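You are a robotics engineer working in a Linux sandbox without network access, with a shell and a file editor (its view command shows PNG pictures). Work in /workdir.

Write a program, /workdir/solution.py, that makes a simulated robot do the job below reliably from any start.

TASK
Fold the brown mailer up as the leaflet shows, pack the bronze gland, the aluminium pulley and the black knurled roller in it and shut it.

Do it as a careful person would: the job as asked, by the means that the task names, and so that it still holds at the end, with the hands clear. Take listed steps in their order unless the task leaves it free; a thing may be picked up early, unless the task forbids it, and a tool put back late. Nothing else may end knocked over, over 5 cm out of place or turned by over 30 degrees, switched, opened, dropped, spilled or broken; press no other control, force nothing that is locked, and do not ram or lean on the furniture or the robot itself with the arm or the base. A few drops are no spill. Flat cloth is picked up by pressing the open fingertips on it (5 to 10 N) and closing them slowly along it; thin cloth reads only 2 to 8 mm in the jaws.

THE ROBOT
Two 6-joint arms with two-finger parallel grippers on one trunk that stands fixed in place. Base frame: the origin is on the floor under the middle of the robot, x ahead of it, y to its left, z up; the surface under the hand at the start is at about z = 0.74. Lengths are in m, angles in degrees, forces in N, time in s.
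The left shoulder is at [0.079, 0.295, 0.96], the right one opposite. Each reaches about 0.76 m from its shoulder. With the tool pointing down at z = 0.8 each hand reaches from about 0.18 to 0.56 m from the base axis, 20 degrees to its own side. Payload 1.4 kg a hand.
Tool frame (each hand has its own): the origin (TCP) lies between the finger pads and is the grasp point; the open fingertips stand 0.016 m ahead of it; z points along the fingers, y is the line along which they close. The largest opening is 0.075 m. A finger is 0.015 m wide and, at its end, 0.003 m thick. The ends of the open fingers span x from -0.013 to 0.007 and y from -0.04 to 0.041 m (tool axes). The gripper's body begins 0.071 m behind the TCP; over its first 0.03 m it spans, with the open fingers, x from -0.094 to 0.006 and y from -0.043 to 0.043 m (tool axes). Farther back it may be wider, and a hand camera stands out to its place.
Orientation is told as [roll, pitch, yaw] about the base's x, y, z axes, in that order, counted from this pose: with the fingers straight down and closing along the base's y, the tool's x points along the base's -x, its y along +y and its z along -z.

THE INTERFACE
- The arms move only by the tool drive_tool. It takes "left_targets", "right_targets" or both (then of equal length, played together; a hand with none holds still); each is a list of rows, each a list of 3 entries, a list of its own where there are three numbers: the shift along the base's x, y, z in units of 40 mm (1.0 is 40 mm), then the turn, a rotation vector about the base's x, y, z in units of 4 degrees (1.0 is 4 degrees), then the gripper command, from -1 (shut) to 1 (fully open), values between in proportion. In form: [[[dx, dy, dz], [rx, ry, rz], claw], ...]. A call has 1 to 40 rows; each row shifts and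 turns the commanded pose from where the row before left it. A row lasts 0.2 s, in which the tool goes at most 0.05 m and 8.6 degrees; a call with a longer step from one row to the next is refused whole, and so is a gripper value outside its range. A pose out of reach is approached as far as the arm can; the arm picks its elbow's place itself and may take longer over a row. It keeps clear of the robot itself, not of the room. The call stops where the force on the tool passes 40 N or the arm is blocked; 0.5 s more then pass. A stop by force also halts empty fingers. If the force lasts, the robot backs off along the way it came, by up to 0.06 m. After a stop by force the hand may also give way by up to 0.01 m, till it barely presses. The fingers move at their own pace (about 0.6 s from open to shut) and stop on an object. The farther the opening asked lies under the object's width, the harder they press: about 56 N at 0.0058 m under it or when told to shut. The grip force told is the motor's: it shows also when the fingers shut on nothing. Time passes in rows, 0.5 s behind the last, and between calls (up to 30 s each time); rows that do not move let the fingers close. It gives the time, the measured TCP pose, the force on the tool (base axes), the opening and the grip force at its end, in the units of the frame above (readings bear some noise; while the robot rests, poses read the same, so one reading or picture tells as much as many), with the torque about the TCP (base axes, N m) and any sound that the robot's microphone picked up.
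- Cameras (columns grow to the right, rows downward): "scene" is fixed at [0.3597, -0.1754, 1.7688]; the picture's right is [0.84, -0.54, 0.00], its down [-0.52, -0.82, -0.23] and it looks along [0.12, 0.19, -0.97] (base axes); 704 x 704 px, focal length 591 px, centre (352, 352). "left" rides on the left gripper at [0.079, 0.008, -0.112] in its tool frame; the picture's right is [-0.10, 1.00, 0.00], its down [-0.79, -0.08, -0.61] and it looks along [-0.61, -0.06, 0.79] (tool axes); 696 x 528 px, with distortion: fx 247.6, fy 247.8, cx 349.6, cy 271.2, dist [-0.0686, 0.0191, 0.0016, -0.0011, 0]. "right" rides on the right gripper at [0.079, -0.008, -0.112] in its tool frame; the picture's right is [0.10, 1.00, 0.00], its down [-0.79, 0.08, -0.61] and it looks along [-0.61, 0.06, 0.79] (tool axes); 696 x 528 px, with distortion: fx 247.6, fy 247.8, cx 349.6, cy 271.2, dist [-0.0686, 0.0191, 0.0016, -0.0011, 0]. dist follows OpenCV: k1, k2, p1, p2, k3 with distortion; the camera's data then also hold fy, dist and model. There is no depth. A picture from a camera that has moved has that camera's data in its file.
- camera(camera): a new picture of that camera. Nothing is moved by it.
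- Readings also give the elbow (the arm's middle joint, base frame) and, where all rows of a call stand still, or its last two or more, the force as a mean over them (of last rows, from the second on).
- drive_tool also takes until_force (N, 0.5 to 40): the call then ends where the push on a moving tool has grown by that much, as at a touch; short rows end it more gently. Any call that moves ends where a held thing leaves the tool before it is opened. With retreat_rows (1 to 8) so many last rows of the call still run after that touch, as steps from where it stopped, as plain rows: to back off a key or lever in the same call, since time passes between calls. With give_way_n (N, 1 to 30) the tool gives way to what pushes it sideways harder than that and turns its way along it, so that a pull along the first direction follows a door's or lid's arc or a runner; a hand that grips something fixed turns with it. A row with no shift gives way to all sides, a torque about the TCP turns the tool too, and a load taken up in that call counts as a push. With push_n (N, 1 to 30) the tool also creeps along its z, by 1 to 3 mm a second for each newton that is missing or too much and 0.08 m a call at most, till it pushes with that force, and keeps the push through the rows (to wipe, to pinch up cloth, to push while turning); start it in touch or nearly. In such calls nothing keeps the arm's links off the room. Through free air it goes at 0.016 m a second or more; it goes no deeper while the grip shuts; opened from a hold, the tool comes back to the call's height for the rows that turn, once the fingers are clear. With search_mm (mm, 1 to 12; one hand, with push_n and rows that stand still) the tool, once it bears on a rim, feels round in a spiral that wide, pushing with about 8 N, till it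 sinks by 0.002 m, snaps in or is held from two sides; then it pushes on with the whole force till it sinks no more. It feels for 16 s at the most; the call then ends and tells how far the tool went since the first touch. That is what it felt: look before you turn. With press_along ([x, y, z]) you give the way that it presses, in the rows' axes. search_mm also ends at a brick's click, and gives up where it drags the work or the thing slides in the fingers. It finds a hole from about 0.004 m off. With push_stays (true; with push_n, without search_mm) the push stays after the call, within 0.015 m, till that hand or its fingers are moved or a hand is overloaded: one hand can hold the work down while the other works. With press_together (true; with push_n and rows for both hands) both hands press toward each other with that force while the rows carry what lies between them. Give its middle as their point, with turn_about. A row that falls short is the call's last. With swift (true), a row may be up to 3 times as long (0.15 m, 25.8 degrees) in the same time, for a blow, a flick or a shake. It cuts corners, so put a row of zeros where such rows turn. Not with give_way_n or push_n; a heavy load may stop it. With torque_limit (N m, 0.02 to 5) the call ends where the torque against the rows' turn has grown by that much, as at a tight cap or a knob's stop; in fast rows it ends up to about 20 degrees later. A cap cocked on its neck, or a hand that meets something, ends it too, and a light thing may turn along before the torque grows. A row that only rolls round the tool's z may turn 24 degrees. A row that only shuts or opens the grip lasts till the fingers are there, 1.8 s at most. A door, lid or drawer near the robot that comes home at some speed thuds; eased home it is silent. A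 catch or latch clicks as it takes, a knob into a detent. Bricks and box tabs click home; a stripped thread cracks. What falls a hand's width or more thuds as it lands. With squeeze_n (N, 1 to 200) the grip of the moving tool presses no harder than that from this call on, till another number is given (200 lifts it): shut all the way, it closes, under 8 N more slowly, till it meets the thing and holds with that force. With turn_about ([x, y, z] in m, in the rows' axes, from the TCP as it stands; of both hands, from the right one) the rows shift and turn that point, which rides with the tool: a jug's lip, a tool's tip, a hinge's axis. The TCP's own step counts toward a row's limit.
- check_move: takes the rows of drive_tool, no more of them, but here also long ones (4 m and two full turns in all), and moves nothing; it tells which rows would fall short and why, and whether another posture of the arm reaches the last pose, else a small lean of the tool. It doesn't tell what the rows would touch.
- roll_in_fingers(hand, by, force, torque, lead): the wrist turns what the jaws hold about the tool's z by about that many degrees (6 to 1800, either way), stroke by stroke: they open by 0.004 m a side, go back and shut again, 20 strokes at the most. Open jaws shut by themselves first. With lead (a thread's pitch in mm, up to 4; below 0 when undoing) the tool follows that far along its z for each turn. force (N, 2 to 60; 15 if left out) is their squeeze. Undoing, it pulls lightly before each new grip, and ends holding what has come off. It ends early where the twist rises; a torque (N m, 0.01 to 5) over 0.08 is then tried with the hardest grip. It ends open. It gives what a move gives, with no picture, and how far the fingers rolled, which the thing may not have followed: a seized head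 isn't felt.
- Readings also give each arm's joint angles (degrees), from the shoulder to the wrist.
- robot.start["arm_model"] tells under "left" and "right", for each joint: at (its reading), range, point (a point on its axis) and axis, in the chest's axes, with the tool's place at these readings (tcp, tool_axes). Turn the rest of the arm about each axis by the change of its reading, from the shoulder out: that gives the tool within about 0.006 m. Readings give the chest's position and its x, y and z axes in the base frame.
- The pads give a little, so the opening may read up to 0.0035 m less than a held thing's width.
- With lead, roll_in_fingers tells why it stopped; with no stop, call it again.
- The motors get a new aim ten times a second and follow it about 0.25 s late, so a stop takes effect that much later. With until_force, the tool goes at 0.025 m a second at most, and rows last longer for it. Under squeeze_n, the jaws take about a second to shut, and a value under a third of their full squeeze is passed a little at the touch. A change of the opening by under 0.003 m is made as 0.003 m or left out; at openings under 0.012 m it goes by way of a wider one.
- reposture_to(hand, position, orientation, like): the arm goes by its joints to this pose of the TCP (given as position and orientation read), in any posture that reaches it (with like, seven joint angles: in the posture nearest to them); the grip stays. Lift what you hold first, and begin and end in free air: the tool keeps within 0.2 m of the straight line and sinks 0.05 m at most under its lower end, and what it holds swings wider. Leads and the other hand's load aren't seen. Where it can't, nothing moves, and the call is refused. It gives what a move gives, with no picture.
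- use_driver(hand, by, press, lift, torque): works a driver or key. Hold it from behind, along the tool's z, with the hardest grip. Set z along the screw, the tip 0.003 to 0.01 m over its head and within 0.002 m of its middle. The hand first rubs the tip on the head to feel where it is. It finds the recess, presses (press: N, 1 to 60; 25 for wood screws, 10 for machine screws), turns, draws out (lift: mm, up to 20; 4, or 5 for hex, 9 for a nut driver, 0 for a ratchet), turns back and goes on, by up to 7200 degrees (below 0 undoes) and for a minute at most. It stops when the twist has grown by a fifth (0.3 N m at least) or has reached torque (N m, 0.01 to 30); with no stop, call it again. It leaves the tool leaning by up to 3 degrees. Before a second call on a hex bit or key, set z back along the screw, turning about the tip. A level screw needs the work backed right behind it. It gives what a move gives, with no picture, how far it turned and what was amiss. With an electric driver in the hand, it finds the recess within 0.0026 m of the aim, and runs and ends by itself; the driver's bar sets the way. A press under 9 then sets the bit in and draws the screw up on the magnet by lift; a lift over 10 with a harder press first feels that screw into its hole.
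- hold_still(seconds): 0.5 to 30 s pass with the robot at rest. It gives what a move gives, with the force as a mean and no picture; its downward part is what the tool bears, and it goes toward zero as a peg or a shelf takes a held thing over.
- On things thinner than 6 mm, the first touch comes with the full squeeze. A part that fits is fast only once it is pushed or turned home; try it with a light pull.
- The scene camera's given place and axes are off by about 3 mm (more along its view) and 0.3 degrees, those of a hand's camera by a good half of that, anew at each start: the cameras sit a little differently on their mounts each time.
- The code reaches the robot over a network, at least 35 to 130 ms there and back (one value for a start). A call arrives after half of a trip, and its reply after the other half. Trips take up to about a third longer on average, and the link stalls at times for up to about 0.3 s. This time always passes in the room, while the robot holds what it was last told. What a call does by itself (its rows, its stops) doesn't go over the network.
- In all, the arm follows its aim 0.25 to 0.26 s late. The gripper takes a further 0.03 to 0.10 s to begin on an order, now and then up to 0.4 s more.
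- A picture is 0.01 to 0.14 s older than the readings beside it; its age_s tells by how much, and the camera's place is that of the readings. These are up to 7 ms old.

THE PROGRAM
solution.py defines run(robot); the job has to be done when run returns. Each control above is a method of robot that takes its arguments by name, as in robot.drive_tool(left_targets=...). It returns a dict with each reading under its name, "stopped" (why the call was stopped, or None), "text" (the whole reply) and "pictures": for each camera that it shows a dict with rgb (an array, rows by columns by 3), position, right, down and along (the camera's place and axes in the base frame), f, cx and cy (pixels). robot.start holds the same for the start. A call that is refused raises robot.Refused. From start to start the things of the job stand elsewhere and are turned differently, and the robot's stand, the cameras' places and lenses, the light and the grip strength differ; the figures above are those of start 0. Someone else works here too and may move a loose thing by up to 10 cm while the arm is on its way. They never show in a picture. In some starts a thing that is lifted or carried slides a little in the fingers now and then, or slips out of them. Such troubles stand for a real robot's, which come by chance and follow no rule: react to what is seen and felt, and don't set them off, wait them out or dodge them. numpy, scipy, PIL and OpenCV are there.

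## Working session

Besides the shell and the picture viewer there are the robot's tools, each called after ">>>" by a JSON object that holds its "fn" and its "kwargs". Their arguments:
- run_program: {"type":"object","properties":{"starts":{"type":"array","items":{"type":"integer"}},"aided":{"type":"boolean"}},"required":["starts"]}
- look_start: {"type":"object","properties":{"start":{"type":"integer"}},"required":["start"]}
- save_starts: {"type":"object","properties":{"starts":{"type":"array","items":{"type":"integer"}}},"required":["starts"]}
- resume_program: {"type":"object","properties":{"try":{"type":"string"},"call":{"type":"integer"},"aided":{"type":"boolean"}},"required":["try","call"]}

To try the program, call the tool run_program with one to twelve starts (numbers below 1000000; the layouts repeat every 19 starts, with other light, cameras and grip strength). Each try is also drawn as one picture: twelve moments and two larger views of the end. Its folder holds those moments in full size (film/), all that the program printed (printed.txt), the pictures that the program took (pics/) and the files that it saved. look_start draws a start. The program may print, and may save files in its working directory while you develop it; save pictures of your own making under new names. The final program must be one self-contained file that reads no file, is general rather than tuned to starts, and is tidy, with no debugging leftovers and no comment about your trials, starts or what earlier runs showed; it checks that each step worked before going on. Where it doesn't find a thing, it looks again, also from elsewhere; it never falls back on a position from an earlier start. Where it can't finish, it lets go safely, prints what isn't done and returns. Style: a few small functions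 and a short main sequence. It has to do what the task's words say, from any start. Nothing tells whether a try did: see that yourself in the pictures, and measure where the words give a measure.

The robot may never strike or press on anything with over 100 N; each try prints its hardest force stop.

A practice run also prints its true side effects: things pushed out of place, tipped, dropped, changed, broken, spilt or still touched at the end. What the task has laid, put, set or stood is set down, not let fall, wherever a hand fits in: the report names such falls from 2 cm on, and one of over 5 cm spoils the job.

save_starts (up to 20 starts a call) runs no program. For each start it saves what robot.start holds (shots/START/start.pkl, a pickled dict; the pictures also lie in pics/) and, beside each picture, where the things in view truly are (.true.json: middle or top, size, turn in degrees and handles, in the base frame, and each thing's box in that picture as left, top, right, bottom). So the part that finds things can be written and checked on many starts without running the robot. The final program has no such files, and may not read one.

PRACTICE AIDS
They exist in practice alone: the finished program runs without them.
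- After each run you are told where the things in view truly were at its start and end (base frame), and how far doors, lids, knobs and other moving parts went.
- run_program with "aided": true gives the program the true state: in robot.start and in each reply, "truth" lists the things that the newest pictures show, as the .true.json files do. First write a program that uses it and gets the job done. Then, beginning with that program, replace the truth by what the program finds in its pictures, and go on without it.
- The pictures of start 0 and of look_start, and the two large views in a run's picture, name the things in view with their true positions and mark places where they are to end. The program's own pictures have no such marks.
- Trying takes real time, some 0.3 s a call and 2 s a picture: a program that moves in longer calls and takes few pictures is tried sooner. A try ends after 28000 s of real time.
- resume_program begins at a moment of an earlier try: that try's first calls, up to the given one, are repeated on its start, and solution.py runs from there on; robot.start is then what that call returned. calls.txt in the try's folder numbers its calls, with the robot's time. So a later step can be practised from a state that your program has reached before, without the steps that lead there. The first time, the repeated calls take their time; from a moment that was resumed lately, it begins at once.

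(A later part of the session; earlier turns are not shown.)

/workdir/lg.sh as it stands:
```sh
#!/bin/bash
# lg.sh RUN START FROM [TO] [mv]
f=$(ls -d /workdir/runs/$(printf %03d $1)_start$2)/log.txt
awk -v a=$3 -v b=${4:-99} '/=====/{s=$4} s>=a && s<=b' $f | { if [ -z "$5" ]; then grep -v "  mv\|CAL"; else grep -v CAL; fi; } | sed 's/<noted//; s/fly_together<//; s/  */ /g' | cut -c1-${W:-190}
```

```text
truly, at the start (base frame, m): brown mailer middle [0.425, -0.101, 0.741], turned -96.0 degrees; bronze gland middle [0.473, 0.302, 0.748], turned -169.0 degrees; brown mailer inside top [0.429, -0.102, 0.743], turned -96.0 degrees; aluminium pulley middle [0.536, 0.18, 0.748], turned 22.0 degrees; black knurled roller middle [0.561, -0.396, 0.748], turned 10.0 degrees; brown mailer left front ear middle [0.351, 0.025, 0.741], turned to -0.0 degrees (shut 90.0, open 0.0); brown mailer left inner wall middle [0.444, 0.101, 0.741], turned to 0.0 degrees (shut 90.0, open 0.0); brown mailer left wall top middle [0.441, 0.066, 0.741], turned to 0.0 degrees (shut 90.0, open 0.0); brown mailer right front ear middle [0.328, -0.211, 0.741], turned to -0.0 degrees (shut 90.0, open 0.0); brown mailer front wall middle [0.338, -0.093, 0.741], turned to 0.0 degrees (shut 90.0, open 0.0); brown mailer left outer wall middle [0.437, 0.03, 0.741], turned to -0.0 degrees (shut 90.0, open 0.0); brown mailer right outer wall middle [0.412, -0.232, 0.741], turned to -0.0 degrees (shut 90.0, open 0.0); brown mailer right wall top middle [0.409, -0.268, 0.741], turned to 0.0 degrees (shut 90.0, open 0.0); brown mailer right inner wall middle [0.405, -0.304, 0.741], turned to 0.0 degrees (shut 90.0, open 0.0); brown mailer left back ear middle [0.521, 0.009, 0.741], turned to 0.0 degrees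 (shut 90.0, open 0.0); brown mailer right back ear middle [0.499, -0.228, 0.741], turned to 0.0 degrees (shut 90.0, open 0.0)
truly, at the end (base frame, m): brown mailer middle [0.405, -0.039, 0.741], turned -109.0 degrees; bronze gland middle [0.437, -0.021, 0.751], turned 169.0 degrees; brown mailer inside top [0.409, -0.04, 0.743], turned -109.0 degrees; aluminium pulley middle [0.408, -0.086, 0.751], turned -23.0 degrees; black knurled roller middle [0.387, -0.008, 0.751], turned -1.0 degrees; brown mailer right lid wing middle [0.42, -0.162, 0.86], turned to -0.7 degrees (shut 90.0, open 0.0); brown mailer right wall top middle [0.374, -0.129, 0.808], turned to 90.3 degrees (shut 90.0, open 0.0); brown mailer right outer wall middle [0.373, -0.132, 0.775], turned to 89.6 degrees (shut 90.0, open 0.0); brown mailer right back ear middle [0.403, -0.139, 0.773], turned to 89.5 degrees (shut 90.0, open 0.0); brown mailer right inner wall middle [0.375, -0.125, 0.775], turned to 89.1 degrees (shut 90.0, open 0.0); brown mailer tuck flap middle [0.457, -0.057, 0.942], turned to -2.1 degrees (shut 90.0, open 0.0); brown mailer lid middle [0.456, -0.057, 0.86], turned to 0.6 degrees (shut 90.0, open 0.0); brown mailer left wall top middle [0.436, 0.051, 0.808], turned to 80.2 degrees (shut 90.0, open 0.0); brown mailer left front ear middle [0.408, 0.061, 0.773], turned to 89.5 degrees (shut 90.0, open 0.0); brown mailer left lid wing middle [0.495, 0.048, 0.86], turned to -5.0 degrees (shut 90.0, open 0.0); brown mailer left outer wall middle [0.437, 0.054, 0.775], turned to 89.7 degrees (shut 90.0, open 0.0)
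truly, parts that move: brown mailer left front ear turns from 90 (shut) to 0 (open) degrees: -0 at the start, -7.1 to 163.3 on the way, 89.5 at the end; brown mailer left inner wall turns from 90 (shut) to 0 (open) degrees: 0 at the start, 0 to 110.9 on the way, 99 at the end; brown mailer left wall top turns from 90 (shut) to 0 (open) degrees: 0 at the start, 0 to 98.6 on the way, 80.2 at the end; brown mailer right front ear turns from 90 (shut) to 0 (open) degrees: -0 at the start, -7.1 to 162.5 on the way, 89.5 at the end; brown mailer front wall turns from 90 (shut) to 0 (open) degrees: 0 at the start, 0 to 138.4 on the way, 90 at the end; brown mailer left outer wall turns from 90 (shut) to 0 (open) degrees: -0 at the start, -0 to 90.4 on the way, 89.7 at the end; brown mailer right outer wall turns from 90 (shut) to 0 (open) degrees: -0 at the start, -0 to 90.8 on the way, 89.6 at the end; brown mailer right wall top turns from 90 (shut) to 0 (open) degrees: 0 at the start, -0.3 to 98.7 on the way, 90.3 at the end
t335 11 fold the left ears: the fingers missed the front wall
t713 17 pack the black knurled roller: the black knurled roller is not in the mailer
t765 17 pack the black knurled roller: the black knurled roller is not in the mailer
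GAVE UP
t 777

start 10: the program ran to its end; ended at 296 s after 208 calls; force stops 1, the hardest at 40 N; side effects: none; picture: runs/092_start10/film.png
truly, at the start (base frame, m): brown mailer middle [0.371, 0.037, 0.741], turned -101.0 degrees; bronze gland middle [0.336, 0.265, 0.748], turned -47.0 degrees; brown mailer inside top [0.375, 0.036, 0.743], turned -101.0 degrees; aluminium pulley middle [0.535, 0.243, 0.748], turned -148.0 degrees; black knurled roller middle [0.556, -0.235, 0.748], turned 101.0 degrees; brown mailer right outer wall middle [0.346, -0.092, 0.741], turned to -0.0 degrees (shut 90.0, open 0.0); brown mailer left front ear middle [0.31, 0.17, 0.741], turned to -0.0 degrees (shut 90.0, open 0.0); brown mailer right wall top middle [0.339, -0.128, 0.741], turned to 0.0 degrees (shut 90.0, open 0.0); brown mailer left outer wall middle [0.397, 0.166, 0.741], turned to -0.0 degrees (shut 90.0, open 0.0); brown mailer left wall top middle [0.404, 0.201, 0.741], turned to 0.0 degrees (shut 90.0, open 0.0); brown mailer right front ear middle [0.265, -0.064, 0.741], turned to -0.0 degrees (shut 90.0, open 0.0); brown mailer right inner wall middle [0.333, -0.163, 0.741], turned to 0.0 degrees (shut 90.0, open 0.0); brown mailer left inner wall middle [0.41, 0.236, 0.741], turned to 0.0 degrees (shut 90.0, open 0.0); brown mailer right back ear middle [0.433, -0.096, 0.741], turned to 0.0 degrees (shut 90.0, open 0.0); brown mailer left back ear middle [0.478, 0.137, 0.741], turned to 0.0 degrees (shut 90.0, open 0.0); brown mailer front wall middle [0.286, 0.053, 0.741], turned to 0.0 degrees (shut 90.0, open 0.0)
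truly, at the end (base frame, m): brown mailer middle [0.404, -0.051, 0.742], turned -160.0 degrees; bronze gland middle [0.37, 0.44, 0.748], turned -16.0 degrees; brown mailer inside top [0.405, -0.055, 0.743], turned -160.0 degrees; aluminium pulley middle [0.46, 0.442, 0.748], turned -122.0 degrees; black knurled roller middle [0.369, -0.438, 0.748], turned 69.0 degrees; brown mailer lid middle [0.447, -0.173, 0.833], turned to 0.7 degrees (shut 90.0, open 0.0); brown mailer front wall middle [0.375, 0.03, 0.742], turned to -0.0 degrees (shut 90.0, open 0.0); brown mailer back wall middle [0.429, -0.122, 0.767], turned to 50.5 degrees (shut 90.0, open 0.0); brown mailer right lid wing middle [0.342, -0.21, 0.833], turned to 0.0 degrees (shut 90.0, open 0.0); brown mailer tuck flap middle [0.462, -0.214, 0.901], turned to 16.9 degrees (shut 90.0, open 0.0); brown mailer right front ear middle [0.263, -0.01, 0.742], turned to 0.3 degrees (shut 90.0, open 0.0); brown mailer right back ear middle [0.317, -0.161, 0.766], turned to 0.0 degrees (shut 90.0, open 0.0); brown mailer right outer wall middle [0.28, -0.095, 0.742], turned to 0.0 degrees (shut 90.0, open 0.0); brown mailer left lid wing middle [0.552, -0.135, 0.833], turned to 0.1 degrees (shut 90.0, open 0.0); brown mailer right wall top middle [0.246, -0.107, 0.742], turned to 0.0 degrees (shut 90.0, open 0.0); brown mailer left front ear middle [0.487, 0.069, 0.742], turned to 0.1 degrees (shut 90.0, open 0.0)
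truly, parts that move: brown mailer right outer wall turns from 90 (shut) to 0 (open) degrees: -0 at the start, -0 to 0.1 on the way, 0 at the end; brown mailer left front ear turns from 90 (shut) to 0 (open) degrees: -0 at the start, -0 to 0.1 on the way, 0.1 at the end; brown mailer right wall top turns from 90 (shut) to 0 (open) degrees: 0 at the start, 0 to 0 on the way, 0 at the end; brown mailer left outer wall turns from 90 (shut) to 0 (open) degrees: -0 at the start, -0 to 0.1 on the way, 0 at the end; brown mailer left wall top turns from 90 (shut) to 0 (open) degrees: 0 at the start, 0 to 0 on the way, 0 at the end; brown mailer right front ear turns from 90 (shut) to 0 (open) degrees: -0 at the start, -0 to 0.3 on the way, 0.3 at the end; brown mailer right inner wall turns from 90 (shut) to 0 (open) degrees: 0 at the start, 0 to 0 on the way, 0 at the end; brown mailer left inner wall turns from 90 (shut) to 0 (open) degrees: 0 at the start, 0 to 0 on the way, 0 at the end
t247 8 fold the front wall: stopped in row 4 (right hand): the force on the tool passed its limit at 40 N (the reading
t286 8 fold the front wall: the front wall did not lift
GAVE UP
t 296
```

```bash
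cd /workdir; for s in 0 3 8 9 1 2 5 7; do echo "--- $s"; ./lg.sh 92 $s 8 11 | grep "LOOK\|STOP\|jaws" | head -14 | cut -c1-150; done
```

```text
--- 0
[155 t226] LOOK fold_front [400.9 52.2 -21.1] [-7.1 1.2 -0.1] sh0.86 B=51 Fl=17 
[157 t231] jaws l 75.0 -> 75.0 0.0 
[162 t244] jaws l 0 -> 59.4 10.2 
[170 t250] LOOK fold_front [400. 51.8 -20.9] [-7. 4.8 0.1] sh0.87 F=21(24) B=51 Fl=17 
[192 t281] LOOK fold_front [398.6 58.3 -15.9] [-7.4 0.3 0.1] sh0.82 F=78 B=49 Fl=18 lfe=-3(-0) 
[198 t288] LOOK fold_front [398.2 59.4 -15.8] [-7.8 1.4 0.2] sh0.85 F=78 B=49(50) Fl=18 lfe=-3 
[202 t297] jaws l 0 -> 2.5 18.1 
[205 t302] jaws l 36 -> 35.6 0.0 
[211 t308] LOOK carry [397.8 1.8 -88.4] [-6.2 0.8 0.6] sh0.90 F=76 B=43 Fl=16 
[214 t308] LOOK fold_back [397.9 2. -88.4] [-6.1 1. 0.6] sh0.89 F=76 B=42 Fl=16 
[232 t353] LOOK fold_back [396.8 1.6 -88.5] [-7.2 1.6 0.5] sh0.73 F=77 B=97 Fl=18 lbe=-35(-37) lw=-4 rbe=-37 
[238 t364] jaws r 0 -> 0.0 17.5 
[240 t366] jaws l 0 -> 0.0 43.0 
[243 t370] jaws r 0 -> 0.0 17.4 
--- 3
[167 t229] LOOK fold_front [405.3 42.1 -18.4] [7.3 0.1 0.6] sh0.88 B=51 Fl=17 
[169 t234] jaws l 75.0 -> 74.4 0.1 
[174 t247] jaws l 0 -> 58.4 11.9 
[182 t252] LOOK fold_front [403.7 40.9 -18.2] [ 6.7 2.9 -0.2] sh0.91 F=24 B=50 Fl=17 
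[206 t284] LOOK fold_front [402.7 46.2 -15.1] [ 6.7 -0.8 -0.1] sh0.87 F=78 B=49 Fl=18 
[212 t291] LOOK fold_front [403.1 47.6 -15.1] [ 7.1 0.6 -0.1] sh0.91 F=79 B=49 Fl=18 
[215 t298] jaws l 0 -> 2.4 14.5 
[218 t304] jaws l 36 -> 35.6 0.2 
[224 t310] LOOK carry [395.2 3.3 -88.8] [8.2 1.3 0.2] sh0.90 F=76 B=43 Fl=17 
[227 t310] LOOK fold_back [395.2 3.2 -88.8] [8.2 1.2 0.2] sh0.91 F=76 B=42 Fl=17 
[246 t355] LOOK fold_back [395.3 2.7 -88.9] [8.3 0.7 0.1] sh0.76 F=77 B=100 Fl=19 lo=-3(0) lbe=-35(-40) ro=-4(0) rbe=-35 
[252 t365] jaws r 0 -> 0.0 16.9 
[254 t367] jaws l 0 -> 0.0 42.6 
[257 t371] jaws r 0 -> 0.0 17.1 
--- 8
[146 t200] LOOK fold_front [399.1 44.1 -18.2] [ 5.1 1.1 -0.2] sh0.88 B=50 Fl=18 
[148 t205] jaws l 75.0 -> 75.0 0.0 
[153 t218] jaws l 0 -> 55.6 10.3 
[161 t224] LOOK fold_front [397.2 44.4 -18. ] [ 4.2 3.4 -0. ] sh0.93 F=24(26) B=50 Fl=19 
[183 t255] LOOK fold_front [397.8 49.8 -16.1] [ 2.8 0.8 -0.1] sh0.90 F=79 B=48 Fl=19 
[189 t262] LOOK fold_front [398.4 50.8 -16.1] [ 3.4 1.8 -0.1] sh0.93 F=79 B=48 Fl=19 
[193 t270] jaws l 0 -> 2.7 11.9 
[196 t275] jaws l 36 -> 35.7 0.1 
[202 t281] LOOK carry [393.5 3.6 -89.1] [ 4.5 1.6 -0.1] sh0.92 F=77 B=42 Fl=19 
[205 t281] LOOK fold_back [393.5 3.6 -89.1] [ 4.5 1.6 -0.1] sh0.92 F=77 B=41 Fl=19 
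[223 t327] LOOK fold_back [393.7 2.7 -89.1] [ 4.7 0.7 -0.1] sh0.77 F=77 B=98 Fl=19 lo=-3(0) lbe=-35 ro=-4(0) rbe=-33 
[229 t337] jaws r 0 -> 0.0 17.4 
[231 t340] jaws l 0 -> 0.0 46.1 
[234 t344] jaws r 0 -> 0.0 17.6 
--- 9
[145 t201] LOOK fold_front [ 405.4 -57.3 -159.1] [ 5.4 0.7 -0.1] sh0.88 B=51 Fl=18 
[147 t206] jaws r 75.0 -> 74.9 0.0 
[153 t219] jaws r 0 -> 58.6 9.9 
[161 t224] LOOK fold_front [ 404. -54.8 -159.4] [ 6. -0.8 0.6] sh0.88 F=25 B=51 Fl=18 
[184 t255] LOOK fold_front [ 404. -58.1 -159.6] [5. 1.9 0.4] sh0.85 F=80 B=50 Fl=17 
[190 t262] LOOK fold_front [ 404.7 -59.8 -159.6] [5.7 0.2 0.4] sh0.90 F=80 B=50 Fl=17(19) 
[194 t270] jaws r 0 -> 2.6 19.5 
[197 t275] jaws r 36 -> 35.5 0.0 
[203 t281] LOOK carry [397.1 -3.8 -90.7] [6.1 1.2 0.3] sh0.92 F=78 B=43 Fl=17 
[206 t281] LOOK fold_back [397. -3.8 -90.7] [6. 1.2 0.3] sh0.92 F=78 B=42 Fl=18 
[224 t324] LOOK fold_back [396.8 -4.2 -90.8] [5.8 0.8 0.2] sh0.74 F=76 B=99 Fl=18 lbe=-37 rbe=-37 rfe=-3(-1) 
[230 t335] jaws r 0 -> 0.0 9.7 
[232 t337] jaws l 0 -> 0.0 43.4 
[235 t341] jaws r 0 -> 0.0 9.8 
--- 1
[147 t200] LOOK fold_front [ 403.5 -56.7 -157.6] [-0.5 1.3 -0.6] sh0.89 B=50 Fl=16(18) 
[149 t205] jaws r 75.0 -> 74.9 0.1 
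[154 t218] jaws r 0 -> 59.8 13.3 
[162 t223] LOOK fold_front [ 402.8 -56.1 -157.9] [-0.2 -0.1 0.1] sh0.91 F=24 B=49 Fl=17 
[185 t254] LOOK fold_front [ 402.5 -59.3 -158.7] [-0.5 1.7 0.3] sh0.86 F=81 B=49 Fl=16 
[191 t260] LOOK fold_front [ 402.9 -60.5 -158.6] [-0.1 0.5 0.4] sh0.93 F=81 B=49 Fl=16(18) 
[195 t268] jaws r 0 -> 2.6 15.2 
[198 t273] jaws r 36 -> 35.6 0.1 
[204 t279] LOOK carry [396.2 -5.5 -91.1] [ 1.2 1.5 -0.1] sh0.92 F=79 B=42 Fl=17 
[207 t279] LOOK fold_back [396. -5.5 -91.1] [ 1. 1.5 -0.1] sh0.93 F=79 B=42 Fl=17 
[226 t324] LOOK fold_back [394.8 -6.3 -91.3] [-0.2 0.7 -0.3] sh0.87 F=73 B=91 Fl=20 lbe=-23 lw=-3 rbe=-23 
[229 t332] jaws r 0 -> 2.6 29.0 
[234 t336] LOOK hold_by_front<fold_ears [394.6 -0.8 -90.1] [ 0.6 0.2 -0.1] sh0.90 F=82 B=90 Fl=19 lbe=-23 rbe=-24 
[253 t363] LOOK fold_back_ear<fold_ears [393.6 -0.1 -90.1] [-0.4 0.9 -0.1] sh0.90 F=82 B=75 Fl=18 lbe=101 lw=-3 rbe=-23 
--- 2
[154 t201] LOOK fold_front [ 402.3 -48.8 -161.9] [10.3 3.2 0.1] sh0.86 B=50 Fl=16(18) 
[156 t205] jaws r 75.0 -> 74.7 0.0 
[162 t219] jaws r 0 -> 65.7 8.8 
[170 t224] LOOK fold_front [ 400.9 -46.8 -162.1] [ 9.9 0.2 -0.1] sh0.83 F=25 B=50 Fl=17 
[193 t255] LOOK fold_front [ 401.2 -49.7 -162.7] [10.2 2.3 0.3] sh0.81 F=80 B=50 Fl=17 
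[199 t261] LOOK fold_front [ 401.2 -50.6 -162.7] [10.2 1.4 0.3] sh0.85 F=80 B=50 Fl=17 
[202 t268] jaws r 0 -> 2.7 17.2 
[205 t273] jaws r 36 -> 35.7 0.1 
[211 t279] LOOK carry [399.3 -1. -91.2] [10.3 2. -0.2] sh0.91 F=79 B=43 Fl=17 
[214 t279] LOOK fold_back [399.3 -1. -91.2] [10.3 2. -0.2] sh0.91 F=79 B=42 Fl=17 
[233 t323] LOOK fold_back [398.7 -2.2 -91.2] [ 9.7 1.8 -0.2] sh0.88 F=71 B=92 Fl=17 lbe=-23 rbe=-24 
[237 t332] jaws r 0 -> 2.6 33.6 
[242 t335] LOOK hold_by_front<fold_ears [391.5 -1. -90.1] [10.5 1. -0.1] sh0.89 F=82 B=90 Fl=19 lbe=-23 rbe=-23 
[261 t362] LOOK fold_back_ear<fold_ears [390. -0.4 -90. ] [ 9. 1.6 -0. ] sh0.89 F=83 B=75 Fl=18 lbe=101 lw=-3 rbe=-24 
--- 5
[136 t191] LOOK fold_front [396.9 59.4 -21.7] [-1.1 -4.6 0.3] sh0.88 B=51 Fl=19 
[138 t196] jaws l 75.0 -> 74.8 0.0 
[142 t208] jaws l 0 -> 55.4 9.7 
[150 t213] LOOK fold_front [395.7 59.4 -21.5] [-1.3 -2.6 0.5] sh0.94 F=25 B=50 Fl=19 
[173 t245] LOOK fold_front [397.6 65.3 -20.7] [-2.4 -4.7 0.3] sh0.91 F=80 B=49 Fl=18 
[179 t252] LOOK fold_front [398.1 66.5 -20.7] [-1.9 -3.5 0.3] sh0.93 F=80 B=49 Fl=18 
[183 t259] jaws l 0 -> 2.5 16.0 
[186 t265] jaws l 36 -> 35.7 0.1 
[192 t270] LOOK carry [394.7 6.8 -89.5] [-0.3 -4.2 0.5] sh0.91 F=77 B=42 Fl=19 
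[195 t270] LOOK fold_back [394.6 6.8 -89.4] [-0.4 -4.2 0.6] sh0.91 F=77 B=42 Fl=19 
[214 t316] LOOK fold_back [394.8 6. -89.6] [-0.2 -5. 0.4] sh0.75 F=75 B=97 Fl=18 lo=-3(0) lbe=-33(-35) lw=-3 ro=-3(0) rbe=-33 
[220 t327] jaws r 0 -> 2.7 30.5 
[225 t330] LOOK hold_by_front<fold_ears [400.7 7.4 -90.3] [-2.3 -5.6 -0.3] sh0.70 F=80(81) B=95(90) Lid=5(-0) Fl=19 lbe=-34 lw=-5(-3) ro=-3(0) rbe=-34
[244 t358] LOOK fold_back_ear<fold_ears [400.9 8.2 -90.1] [-2.1 -4.8 -0.1] sh0.90 F=81 B=79 Fl=18 lbe=101 lw=-4 rbe=-35 
--- 7
[138 t197] LOOK fold_front [402.9 52.1 -20.1] [-4.1 -7.9 -0.1] sh0.92 B=49 Fl=19 
[140 t202] jaws l 75.0 -> 74.7 0.0 
[145 t216] jaws l 0 -> 60.0 9.4 
[153 t221] LOOK fold_front [401.4 51.8 -20. ] [-4.6 -5.2 -0. ] sh0.91 F=23 B=49 Fl=18 
[176 t253] LOOK fold_front [400.6 55.9 -18.2] [-4.4 -8.1 -0.2] sh0.94 F=80 B=48 Fl=17 
[182 t260] LOOK fold_front [400.7 56.7 -18.2] [-4.3 -7.3 -0.2] sh0.95 F=80 B=48 Fl=18 
[185 t267] jaws l 0 -> 2.7 15.7 
[188 t272] jaws l 36 -> 35.5 0.0 
[194 t278] LOOK carry [397.5 4.7 -89.2] [-3.5 -6.3 -0.2] sh0.91 F=78 B=42 Fl=18 
[197 t278] LOOK fold_back [397.5 4.8 -89.2] [-3.5 -6.2 -0.2] sh0.91 F=78 B=42 Fl=18 
[203 t291] STOP ('left_position', [0.5445, 0.1001, 0.7832]) ('left_ft_force', [-4.4, 0.0, 1.5]) ('left_opening', 0.0) ('left_joint angles', [4.9, 80.2
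[205 t293] jaws l 0 -> 0.0 0.1 
[208 t297] jaws r 0 -> 0.0 44.3 
[210 t303] STOP ('left_position', [0.3792, 0.245, 0.9221]) ('left_ft_force', [-1.7, -0.5, -1.1]) ('left_opening', 0.0) ('left_joint angles', [-5.6, 12
```

```bash
cd /workdir && ./lg.sh 92 0 8 8 mv | cut -c1-170; ./lg.sh 92 6 8 8 mv | head -40| cut -c1-170
```

```text
[152 t226] ===== 8 fold the front wall 
[155 t226] LOOK fold_front [400.9 52.2 -21.1] [-7.1 1.2 -0.1] sh0.86 B=51 Fl=17 
[156 t230] mv fly r [ 55. -185. 25.] e[-1.4 -0.4 -1.1] 
[157 t231] jaws l 75.0 -> 75.0 0.0 
[158 t234] mv fly l [-22. -49.5 21. ] e[ 0.4 -1.3 1.1] 
[159 t234] mv fly l [-22. -49.5 13. ] e[-2. -0.2 -0.7] 
[160 t235] mv fly l [-22. -49.5 13. ] e[-0.9 0.1 -0.7] 
[161 t238] mv move<pinch_up l [-22. -49.5 3. ] e[-2.4 -0.9 1.6] F[ 0. 4. -24.] a[-3.7 2.3 0.4] 
[162 t244] jaws l 0 -> 59.4 10.2 
[163 t246] mv move<pinch_up l [-22. -49.5 3. ] e[ -1.5 -10.4 0.7] F[ 0. 4. -24.] a[-1. 0.1 0.3] 
[164 t246] mv move<pinch_up l [-22. -49.5 3. ] e[-1.8 -9.9 0.8] F[ 0. 4. -24.] a[-0.4 -0. 0.4] 
[165 t247] mv move<pinch_up l [-22. -49.5 3. ] e[-2.2 -8.5 0.5] F[ 0. 4. -24.] a[-0.2 0.5 0.2] 
[166 t248] mv move<pinch_up l [-22. -49.5 3. ] e[-2.1 -8.8 0.9] F[ 0. 4. -24.] a[-0. 0.4 0.2] 
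[170 t250] LOOK fold_front [400. 51.8 -20.9] [-7. 4.8 0.1] sh0.87 F=21(24) B=51 Fl=17 
[171 t252] mv move<fold_front r [ 55. -104.3 13.7] e[-1.6 -0.8 -4.2] 
[172 t254] mv end_pinch<fold_front l [-22. -49.5 3. ] e[ 0.3 -3.2 2.1] F[ 0. 0. -12.] a[-1.1 0.2 0.4] 
[173 t255] mv fly l [-22. -24.5 38. ] e[ 1.3 -4.3 -5.6] 
[174 t257] mv fly l [15. 15. 7.] e[3.9 2.7 0.2] 
[175 t259] mv move<hold_down l [15. 15. 3.] e[2.9 6. 0. ] F[ 0. 0. -20.] a[ 1.5 -0.7 -0.1] 
[176 t260] mv move<sweep r [ 55. -98.4 28.5] e[-0.7 1.2 2.7] F[0. 2.5 4.3] a[ 1.4 -0.2 1.2] 
[177 t262] mv move<sweep r [ 55.4 -88.5 40.5] e[-1.3 -1.6 0.4] F[0. 3.2 3. ] a[0.9 0.4 0.9] 
[178 t263] mv move<sweep r [ 56. -77.6 47.5] e[-1.3 -2.4 -4. ] F[0. 4. 2.2] a[-0. 0.1 0.3] 
[179 t264] mv move<sweep r [ 56.1 -65.9 54.1] e[-2.2 2. -1.4] F[0. 5.2 1.3] a[ 1. -0.2 0.8] 
[180 t265] mv move<sweep r [ 56.8 -52.5 56.2] e[-3.7 3. -1.1] F[ 0. 5.1 -0. ] a[0.7 0.3 1.3] 
[181 t266] mv move<sweep r [ 57.9 -38.9 54.1] e[-5.4 1.1 0.4] F[ 0. 4.3 -1.1] a[0.5 0.3 1.6] 
[182 t267] mv move<sweep r [ 59.4 -26.7 48. ] e[-1.5 -1.1 -0.6] F[ 0. 3.7 -2.1] a[-0.1 -0. 0.5] 
[183 t268] mv move<sweep r [ 57.7 -15.4 40.3] e[-1.2 -0.2 -0.6] F[ 0. 3.1 -3.1] a[0.6 0.2 0.4] 
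[184 t269] mv move<press_over r [ 55. -15.9 39.9] e[ 0.8 -0.6 -1. ] F[ 0. 1.2 -5. ] a[-0.1 0.1 0.3] 
[185 t270] mv move<press_over r [ 55. -13.8 37.7] e[-0.7 -4.6 -5.4] F[ 0. 1.6 -6.6] a[-0.9 0.1 0.2] 
[186 t271] mv move<press_over r [ 55. -13.2 37. ] e[-0.3 -4.8 -4.4] F[ 0. 1.4 -5.6] a[-1.2 0.3 0. ] 
[188 t280] mv move<fold_front r [ 55. -81.2 46.4] e[-1.2 0.6 -1.4] 
[192 t281] LOOK fold_front [398.6 58.3 -15.9] [-7.4 0.3 0.1] sh0.82 F=78 B=49 Fl=18 lfe=-3(-0) 
[193 t284] mv fly r [ 100. -230. 130.] e[-3.7 3.1 -1.9] 
[194 t287] mv fly l [ 24.9 51.7 105.9] e[-0.8 -0.7 -7.2] 
[198 t288] LOOK fold_front [398.2 59.4 -15.8] [-7.8 1.4 0.2] sh0.85 F=78 B=49(50) Fl=18 lfe=-3 
[159 t216] ===== 8 fold the front wall 
[162 t216] LOOK fold_front [ 395. -56.8 -164.4] [-1. 0.2 -0.4] sh0.91 B=51 Fl=17(18) 
[163 t219] mv fly l [ -55. -185. 25.] e[ 2.3 -2.4 0.7] 
[164 t221] jaws r 75.0 -> 75.0 0.0 
[165 t223] mv fly r [ 22. -49.5 21. ] e[-0.8 -0.9 1. ] 
[166 t224] mv fly r [ 22. -49.5 13. ] e[ 0.6 -0.3 0.4] 
[167 t227] mv move<pinch_up r [ 22. -49.5 3. ] e[ 2.3 -0.3 -0.2] F[ 0. 4. -24.] a[-3.1 -2.5 -0.3] 
[168 t233] jaws r 0 -> 48.9 14.9 
[169 t235] mv move<pinch_up r [ 22. -49.5 3. ] e[ 1.2 -8.7 -3.8] F[ 0. 4. -24.] a[-1.7 -0.9 -0. ] 
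[170 t236] mv move<pinch_up r [ 22. -49.5 3. ] e[ 1.3 -2.2 -6.7] F[ 0. 4. -24.] a[-0.9 -1. 0.3] 
[171 t236] mv move<pinch_up r [ 22. -49.5 3. ] e[ 1.2 2.4 -9.5] F[ 0. 4. -24.] a[ 0.4 -0.7 0.3] 
[172 t237] mv move<pinch_up r [ 22. -49.5 3. ] e[ 1.1 2.3 -11.4] F[ 0. 4. -24.] a[ 0.5 -0.6 0.3] 
[176 t239] LOOK fold_front [ 394.2 -54.6 -164.6] [-1.8 -0.6 -0.6] sh0.81 F=18(-0) B=50 Fl=17 
[177 t241] mv move<fold_front l [ -55. -104.3 13.7] e[ 0.9 -1.7 -3.5] 
[178 t242] mv end_pinch<fold_front r [ 22. -49.5 3. ] e[ 0.7 -19.4 -0.6] F[ 0. 0. -12.] a[-4.3 -0.4 0.8] 
[179 t243] mv fly r [ 22. -24.5 38. ] e[-0.7 -3.9 -3.1] 
[180 t245] mv fly r [-15. 15. 7.] e[-3.3 0.2 3.2] 
[181 t247] mv move<hold_down r [-15. 15. 3.] e[-0.5 3.7 -2.6] F[ 0. 0. -20.] a[ 1.6 0. -0. ] 
[182 t248] mv move<sweep l [-55. -98.4 28.5] e[-6.1 12.4 23.3] F[0. 2.5 4.3] a[ 4.7 2.6 -1.9] 
[183 t249] mv move<sweep l [-51.3 -88.2 40.2] e[-1.5 -0.6 -0.1] 
[184 t250] mv move<sweep l [-52.6 -77.8 47.9] e[ 1.2 -1.5 -1.8] F[0. 0.1 0. ] a[ 0.1 -0.2 -0.1] 
[185 t251] mv move<sweep l [-54.8 -65.8 53.4] e[ 1.2 0.3 -1.5] F[0. 0.5 0.1] a[ 0.7 -0.3 -0.6] 
[186 t252] mv move<sweep l [-55.7 -52.5 55.8] e[ 2.5 0.5 -2.1] F[ 0. 0.6 -0. ] a[ 0.5 0. -0.4] 
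[187 t253] mv move<sweep l [-56.7 -38.8 54.6] e[0.1 0.3 2.6] F[ 0. 0.4 -0.1] a[ 0.5 0.2 -0.3] 
[188 t254] mv move<sweep l [-55.8 -27.1 47.2] e[0.2 1.6 2.2] F[ 0. 0.5 -0.3] a[ 0.7 0.3 -0.2] 
[189 t255] mv move<sweep l [-55.4 -17.2 38.5] e[ 0.1 -0.3 1.1] F[ 0. 0.3 -0.3] a[ 0.5 0.1 -0.5] 
[190 t256] mv move<press_over l [-55. -15.9 39.9] e[ 8. -11. -16.9] F[ 0. 1.2 -5. ] a[-2.9 -1.6 -0.1] 
[191 t257] mv move<press_over l [-55. -11.7 35.2] e[ 9.9 -12.5 -19. ] F[ 0. 1.1 -4.5] a[-2.9 -1.5 -0.3] 
[193 t265] mv move<fold_front l [-55. -81.2 46.4] e[-1.2 1.8 2.3] 
[197 t267] LOOK fold_front [ 394.7 -56.3 -164.4] [-1.3 0.7 -0.4] sh0.66 F=74(0) B=49 Fl=17 lfe=-9(0) rfe=-8(0) 
[198 t269] mv move<sweep l [-55. -68.6 52.3] e[-2.3 18.4 21.2] F[-0. 4.8 1.5] a[ 5.1 2.2 -2. ] 
[199 t270] mv move<sweep l [-53.6 -54.6 50.6] e[-2.2 2.2 3.5] F[0. 0.2 0. ] a[ 0.9 0.2 -0.2] 
[200 t271] mv move<sweep l [-53.1 -41.5 49.9] e[-2.6 -0.9 -0.1] 
[201 t272] mv move<sweep l [-52.7 -27.9 47.3] e[-1. 0.8 0.8] F[-0. 0.1 -0.1] a[ 0.4 0.3 -0. ] 
[202 t273] mv move<sweep l [-53.5 -16.6 39.1] e[-0.7 0.1 1.6] F[ 0. 0.1 -0.1] a[ 0.4 0.1 -0.2] 
[203 t274] mv move<press_over l [-55. -15.9 39.9] e[ 8. -10.7 -15.1] F[ 0. 1.2 -5. ] a[-2.9 -1.5 -0. ] 
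[204 t275] mv move<press_over l [-55. -11. 34.4] e[ 16.8 -25. -31. ] F[ 0. 2.5 -10. ] a[-5.9 -3.1 -0.3] 
[205 t276] mv move<press_over l [-55. -0.2 7.3] e[ 14. -27.8 -5.4] F[ 0. 2. -8.] a[-5.6 -3.3 -0.5] 
[207 t285] mv move<fold_front l [-55. -81.2 46.4] e[-0.9 2.3 1.5] 
[211 t286] LOOK fold_front [ 394.6 -56.5 -164.4] [-1.4 0.5 -0.4] sh0.66 F=73(0) B=49 Fl=17 lfe=-9(0) rfe=-8(0) 
```

```bash
cd /workdir && W=420 ./lg.sh 92 1 15 15 mv | head -14; echo; W=420 ./lg.sh 92 2 15 15 mv | head -12; echo;  W=420 ./lg.sh 92 7 10 10 mv | head -16; echo;  W=420 ./lg.sh 92 10 8 8 mv | head -22
```

```text
[435 t616] ===== 15 pack the bronze gland 
[436 t618] mv fly l [336.8 428.8 86.5] e[ 0.5 -0.2 2.7] 
[439 t620] PARTS see_again<pick_up bronz [364. 442.] e[-1. 5.] alumi [458. 439.] e[2. 1.] 
[440 t623] !! stopped in row 9 (left hand): the force on the tool passed its limit at 40 N (the readings are from after the stop); the commanded pose is now the measured one 
[440 t623] STOP ('left_position', [0.3496, 0.4368, 0.7605]) ('left_ft_force', [0.2, -2.3, 2.4]) ('left_opening', 0.0749) ('left_joint angles', [-24.7, 19.5, 0.0, 146.3, -18.8, 91.0, -0.4]) ('right_position', [0.3721, -0.2426, 0.9169]) ('right_ft_force', [0.5, -0.3, -0.9]) ('right_opening', 0.0504) ('right_joint angles', [-5.1, 10.6, 0.0, 112.0, 46.4, 58.2, -4.1]) stopped in row 9 (left hand): the force on the tool pa
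[440 t623] FAILED stopped in row 9 (left hand): the force on the tool passed its limit at 40 N (the readings are from after the stop); the commanded pose is now the measured one 
[440 t623] EXC stopped in row 9 (left hand): the force on the tool passed its limit at 40 N (the readings are from after the stop); the commanded pose is now the measured one 
[441 t624] mv move<let_go l [-448. -48.1 4.8] e[ 0.6 -0.8 0.3] 
[442 t625] jaws l 75.0 -> 74.9 0.1 
[443 t628] mv fly l [-431.8 -81.3 179.5] e[ 2.5 -2.6 -2.4] 
[444 t628] mv move<let_go r [225. -24.8 160.9] e[-2.4 -1. 0.3] 
[445 t630] jaws r 75.0 -> 74.9 0.0 
[446 t632] mv fly r [260.1 -40.4 264.5] e[-4.8 -2.8 -2.1] 
[447 t634] mv stand_by l [-235. -20. 160.] e[-2.7 -1.3 2. ] r [235. -20. 160.] e[1.3 0.8 4.2] 

[472 t649] ===== 15 pack the bronze gland 
[473 t652] mv fly l [338.8 429.8 86.5] e[1.2 0.1 4.3] 
[476 t654] PARTS see_again<pick_up bronz [364. 441.] e[7. 3.] alumi [458. 440.] e[10. 2.] 
[477 t657] !! stopped in row 9 (left hand): the force on the tool passed its limit at 40 N (the readings are from after the stop); the commanded pose is now the measured one 
[477 t657] STOP ('left_position', [0.3411, 0.439, 0.7614]) ('left_ft_force', [-0.3, -1.0, 2.6]) ('left_opening', 0.0747) ('left_joint angles', [-27.1, 18.3, 0.0, 148.3, -20.0, 87.8, -3.0]) ('right_position', [0.3596, -0.245, 0.9198]) ('right_ft_force', [-0.1, 0.7, 0.3]) ('right_opening', 0.0497) ('right_joint angles', [-6.3, 6.7, 0.0, 116.1, 45.2, 56.5, -7.2]) stopped in row 9 (left hand): the force on the tool passe
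[477 t657] FAILED stopped in row 9 (left hand): the force on the tool passed its limit at 40 N (the readings are from after the stop); the commanded pose is now the measured one 
[477 t657] EXC stopped in row 9 (left hand): the force on the tool passed its limit at 40 N (the readings are from after the stop); the commanded pose is now the measured one 
[478 t657] mv move<let_go l [-441.1 -49.2 4.4] e[ 2.8 -0.4 0.1] 
[479 t658] jaws l 75.0 -> 74.9 0.0 
[480 t661] mv fly l [-424.9 -82.3 179.5] e[ 7. -3.2 -3.3] 
[481 t662] mv move<let_go r [231.3 -22.1 164. ] e[-1.3 -1.2 0.4] 
[482 t663] jaws r 75.0 -> 74.7 0.1 

[194 t278] ===== 10 fold the back wall 
[197 t278] LOOK fold_back [397.5 4.8 -89.2] [-3.5 -6.2 -0.2] sh0.91 F=78 B=42 Fl=18 
[198 t282] mv fly r [185. 0. 7.] e[1.3 1. 1.5] 
[199 t284] mv move<hold_down r [185. 0. 3.] e[ 6.4 -1. -4.1] F[ 0. 0. -20.] a[ 0. -1.6 0.4] 
[200 t288] !! : row 17 (row 17: the arm can't take that pose from this posture; short by 0.007 m and 1.0 degrees) 
[201 t289] !! : row 1 (row 1: the arm can't take that pose from this posture; short by 0.002 m and 3.0 degrees) 
[201 t289] mv move<fold_back l [-55. 14.4 41.2] e[ -9.8 134. 11.2] 
[202 t290] mv move<press_over l [-55. 14.4 41.2] e[-17.5 121.3 1.6] F[ 0. -1.2 -5. ] a[-73.8 -11.5 84.8] 
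[203 t291] !! stopped in row 3 (left hand): the force on the tool passed its limit at 40 N (the readings are from after the stop); the commanded pose is now the measured one 
[203 t291] STOP ('left_position', [0.5445, 0.1001, 0.7832]) ('left_ft_force', [-4.4, 0.0, 1.5]) ('left_opening', 0.0) ('left_joint angles', [4.9, 80.2, 0.0, 43.4, 48.9, 29.5, 36.8]) ('right_position', [0.4035, -0.1839, 0.7574]) ('right_ft_force', [0.3, -0.1, 0.6]) ('right_opening', 0.0) ('right_joint angles', [3.1, 44.4, 0.0, 104.9, 27.4, 54.6, 1.3]) stopped in row 3 (left hand): the force on the tool passed its limi
[203 t291] FAILED stopped in row 3 (left hand): the force on the tool passed its limit at 40 N (the readings are from after the stop); the commanded pose is now the measured one 
[203 t291] EXC stopped in row 3 (left hand): the force on the tool passed its limit at 40 N (the readings are from after the stop); the commanded pose is now the measured one 
[204 t292] mv move<let_go l [-72. 138.2 36.1] e[-0.1 8.8 6.1] 
[205 t293] jaws l 0 -> 0.0 0.1 
[206 t295] !! : row 8 (row 8: the arm can't take that pose from this posture; short by 0.015 m and 0.0 degrees) 
[206 t295] mv fly l [-133.1 137.8 154. ] e[ 5.4 2.2 -27.2] 

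[161 t227] ===== 8 fold the front wall 
[164 t227] LOOK fold_front [ 402.4 -54.4 -160.6] [-1.6 -1.4 0.4] sh0.89 B=52 Fl=16 
[165 t230] mv fly l [ -55. -185. 25.] e[ 1.2 -1.6 0.3] 
[166 t232] jaws r 75.0 -> 75.0 0.1 
[167 t234] mv fly r [ 22. -49.5 21. ] e[-2.3 -1.8 5.2] 
[168 t235] mv fly r [ 22. -49.5 13. ] e[-1.7 -0.1 3.7] 
[169 t236] mv fly r [ 22. -49.5 13. ] e[ 0.3 1. -0.6] 
[170 t239] mv move<pinch_up r [ 22. -49.5 3. ] e[ 1.8 -0.1 -0.2] F[ 0. 4. -24.] a[-3.3 -2.2 -0.3] 
[171 t245] jaws r 0 -> 54.2 15.1 
[172 t247] !! stopped in row 4 (right hand): the force on the tool passed its limit at 40 N (the readings are from after the stop); the commanded pose is now the measured one 
[172 t247] STOP ('left_position', [0.3909, 0.1531, 0.7728]) ('left_ft_force', [-1.0, 0.2, -0.8]) ('left_opening', 0.0) ('left_joint angles', [0.2, 39.9, 0.0, 134.5, -26.7, 40.8, 44.1]) ('right_position', [0.3504, 0.0391, 0.7645]) ('right_ft_force', [0.0, 0.4, 1.5]) ('right_opening', 0.0515) ('right_joint angles', [45.1, 53.8, 0.0, 76.1, 43.8, 83.9, 22.1]) stopped in row 4 (right hand): the force on the tool passed it
[172 t247] FAILED stopped in row 4 (right hand): the force on the tool passed its limit at 40 N (the readings are from after the stop); the commanded pose is now the measured one 
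[172 t247] EXC stopped in row 4 (right hand): the force on the tool passed its limit at 40 N (the readings are from after the stop); the commanded pose is now the measured one 
[173 t248] mv move<let_go l [ -54. -186.7 25.4] e[-0.3 -1. -1.1] 
[174 t249] jaws l 0 -> 0.0 38.6 
[175 t252] mv fly l [ -48.6 -245.5 157.5] e[-0.3 -1.2 -6.4] 
[176 t253] mv move<let_go r [ 21.7 -94.2 9.4] e[ 0.2 2.8 -1.7] 
[177 t254] jaws r 75.0 -> 74.9 0.0 
[178 t257] mv fly r [ 22. -84.8 189.4] e[ 5.8 1.8 -15.4] 
[182 t259] LOOK attempt<run [ 403. -54.7 -160.5] [-1. -0.7 0.5] sh0.92 B=49(51) Lid=3(1) Fl=16 
[185 t259] LOOK fold_front [ 403. -54.7 -160.5] [-1. -0.7 0.5] sh0.92 B=49(51) Lid=3(1) Fl=16 
[186 t264] mv fly l [ -55. -185. 25.] e[0.5 0.5 3.9] 
```

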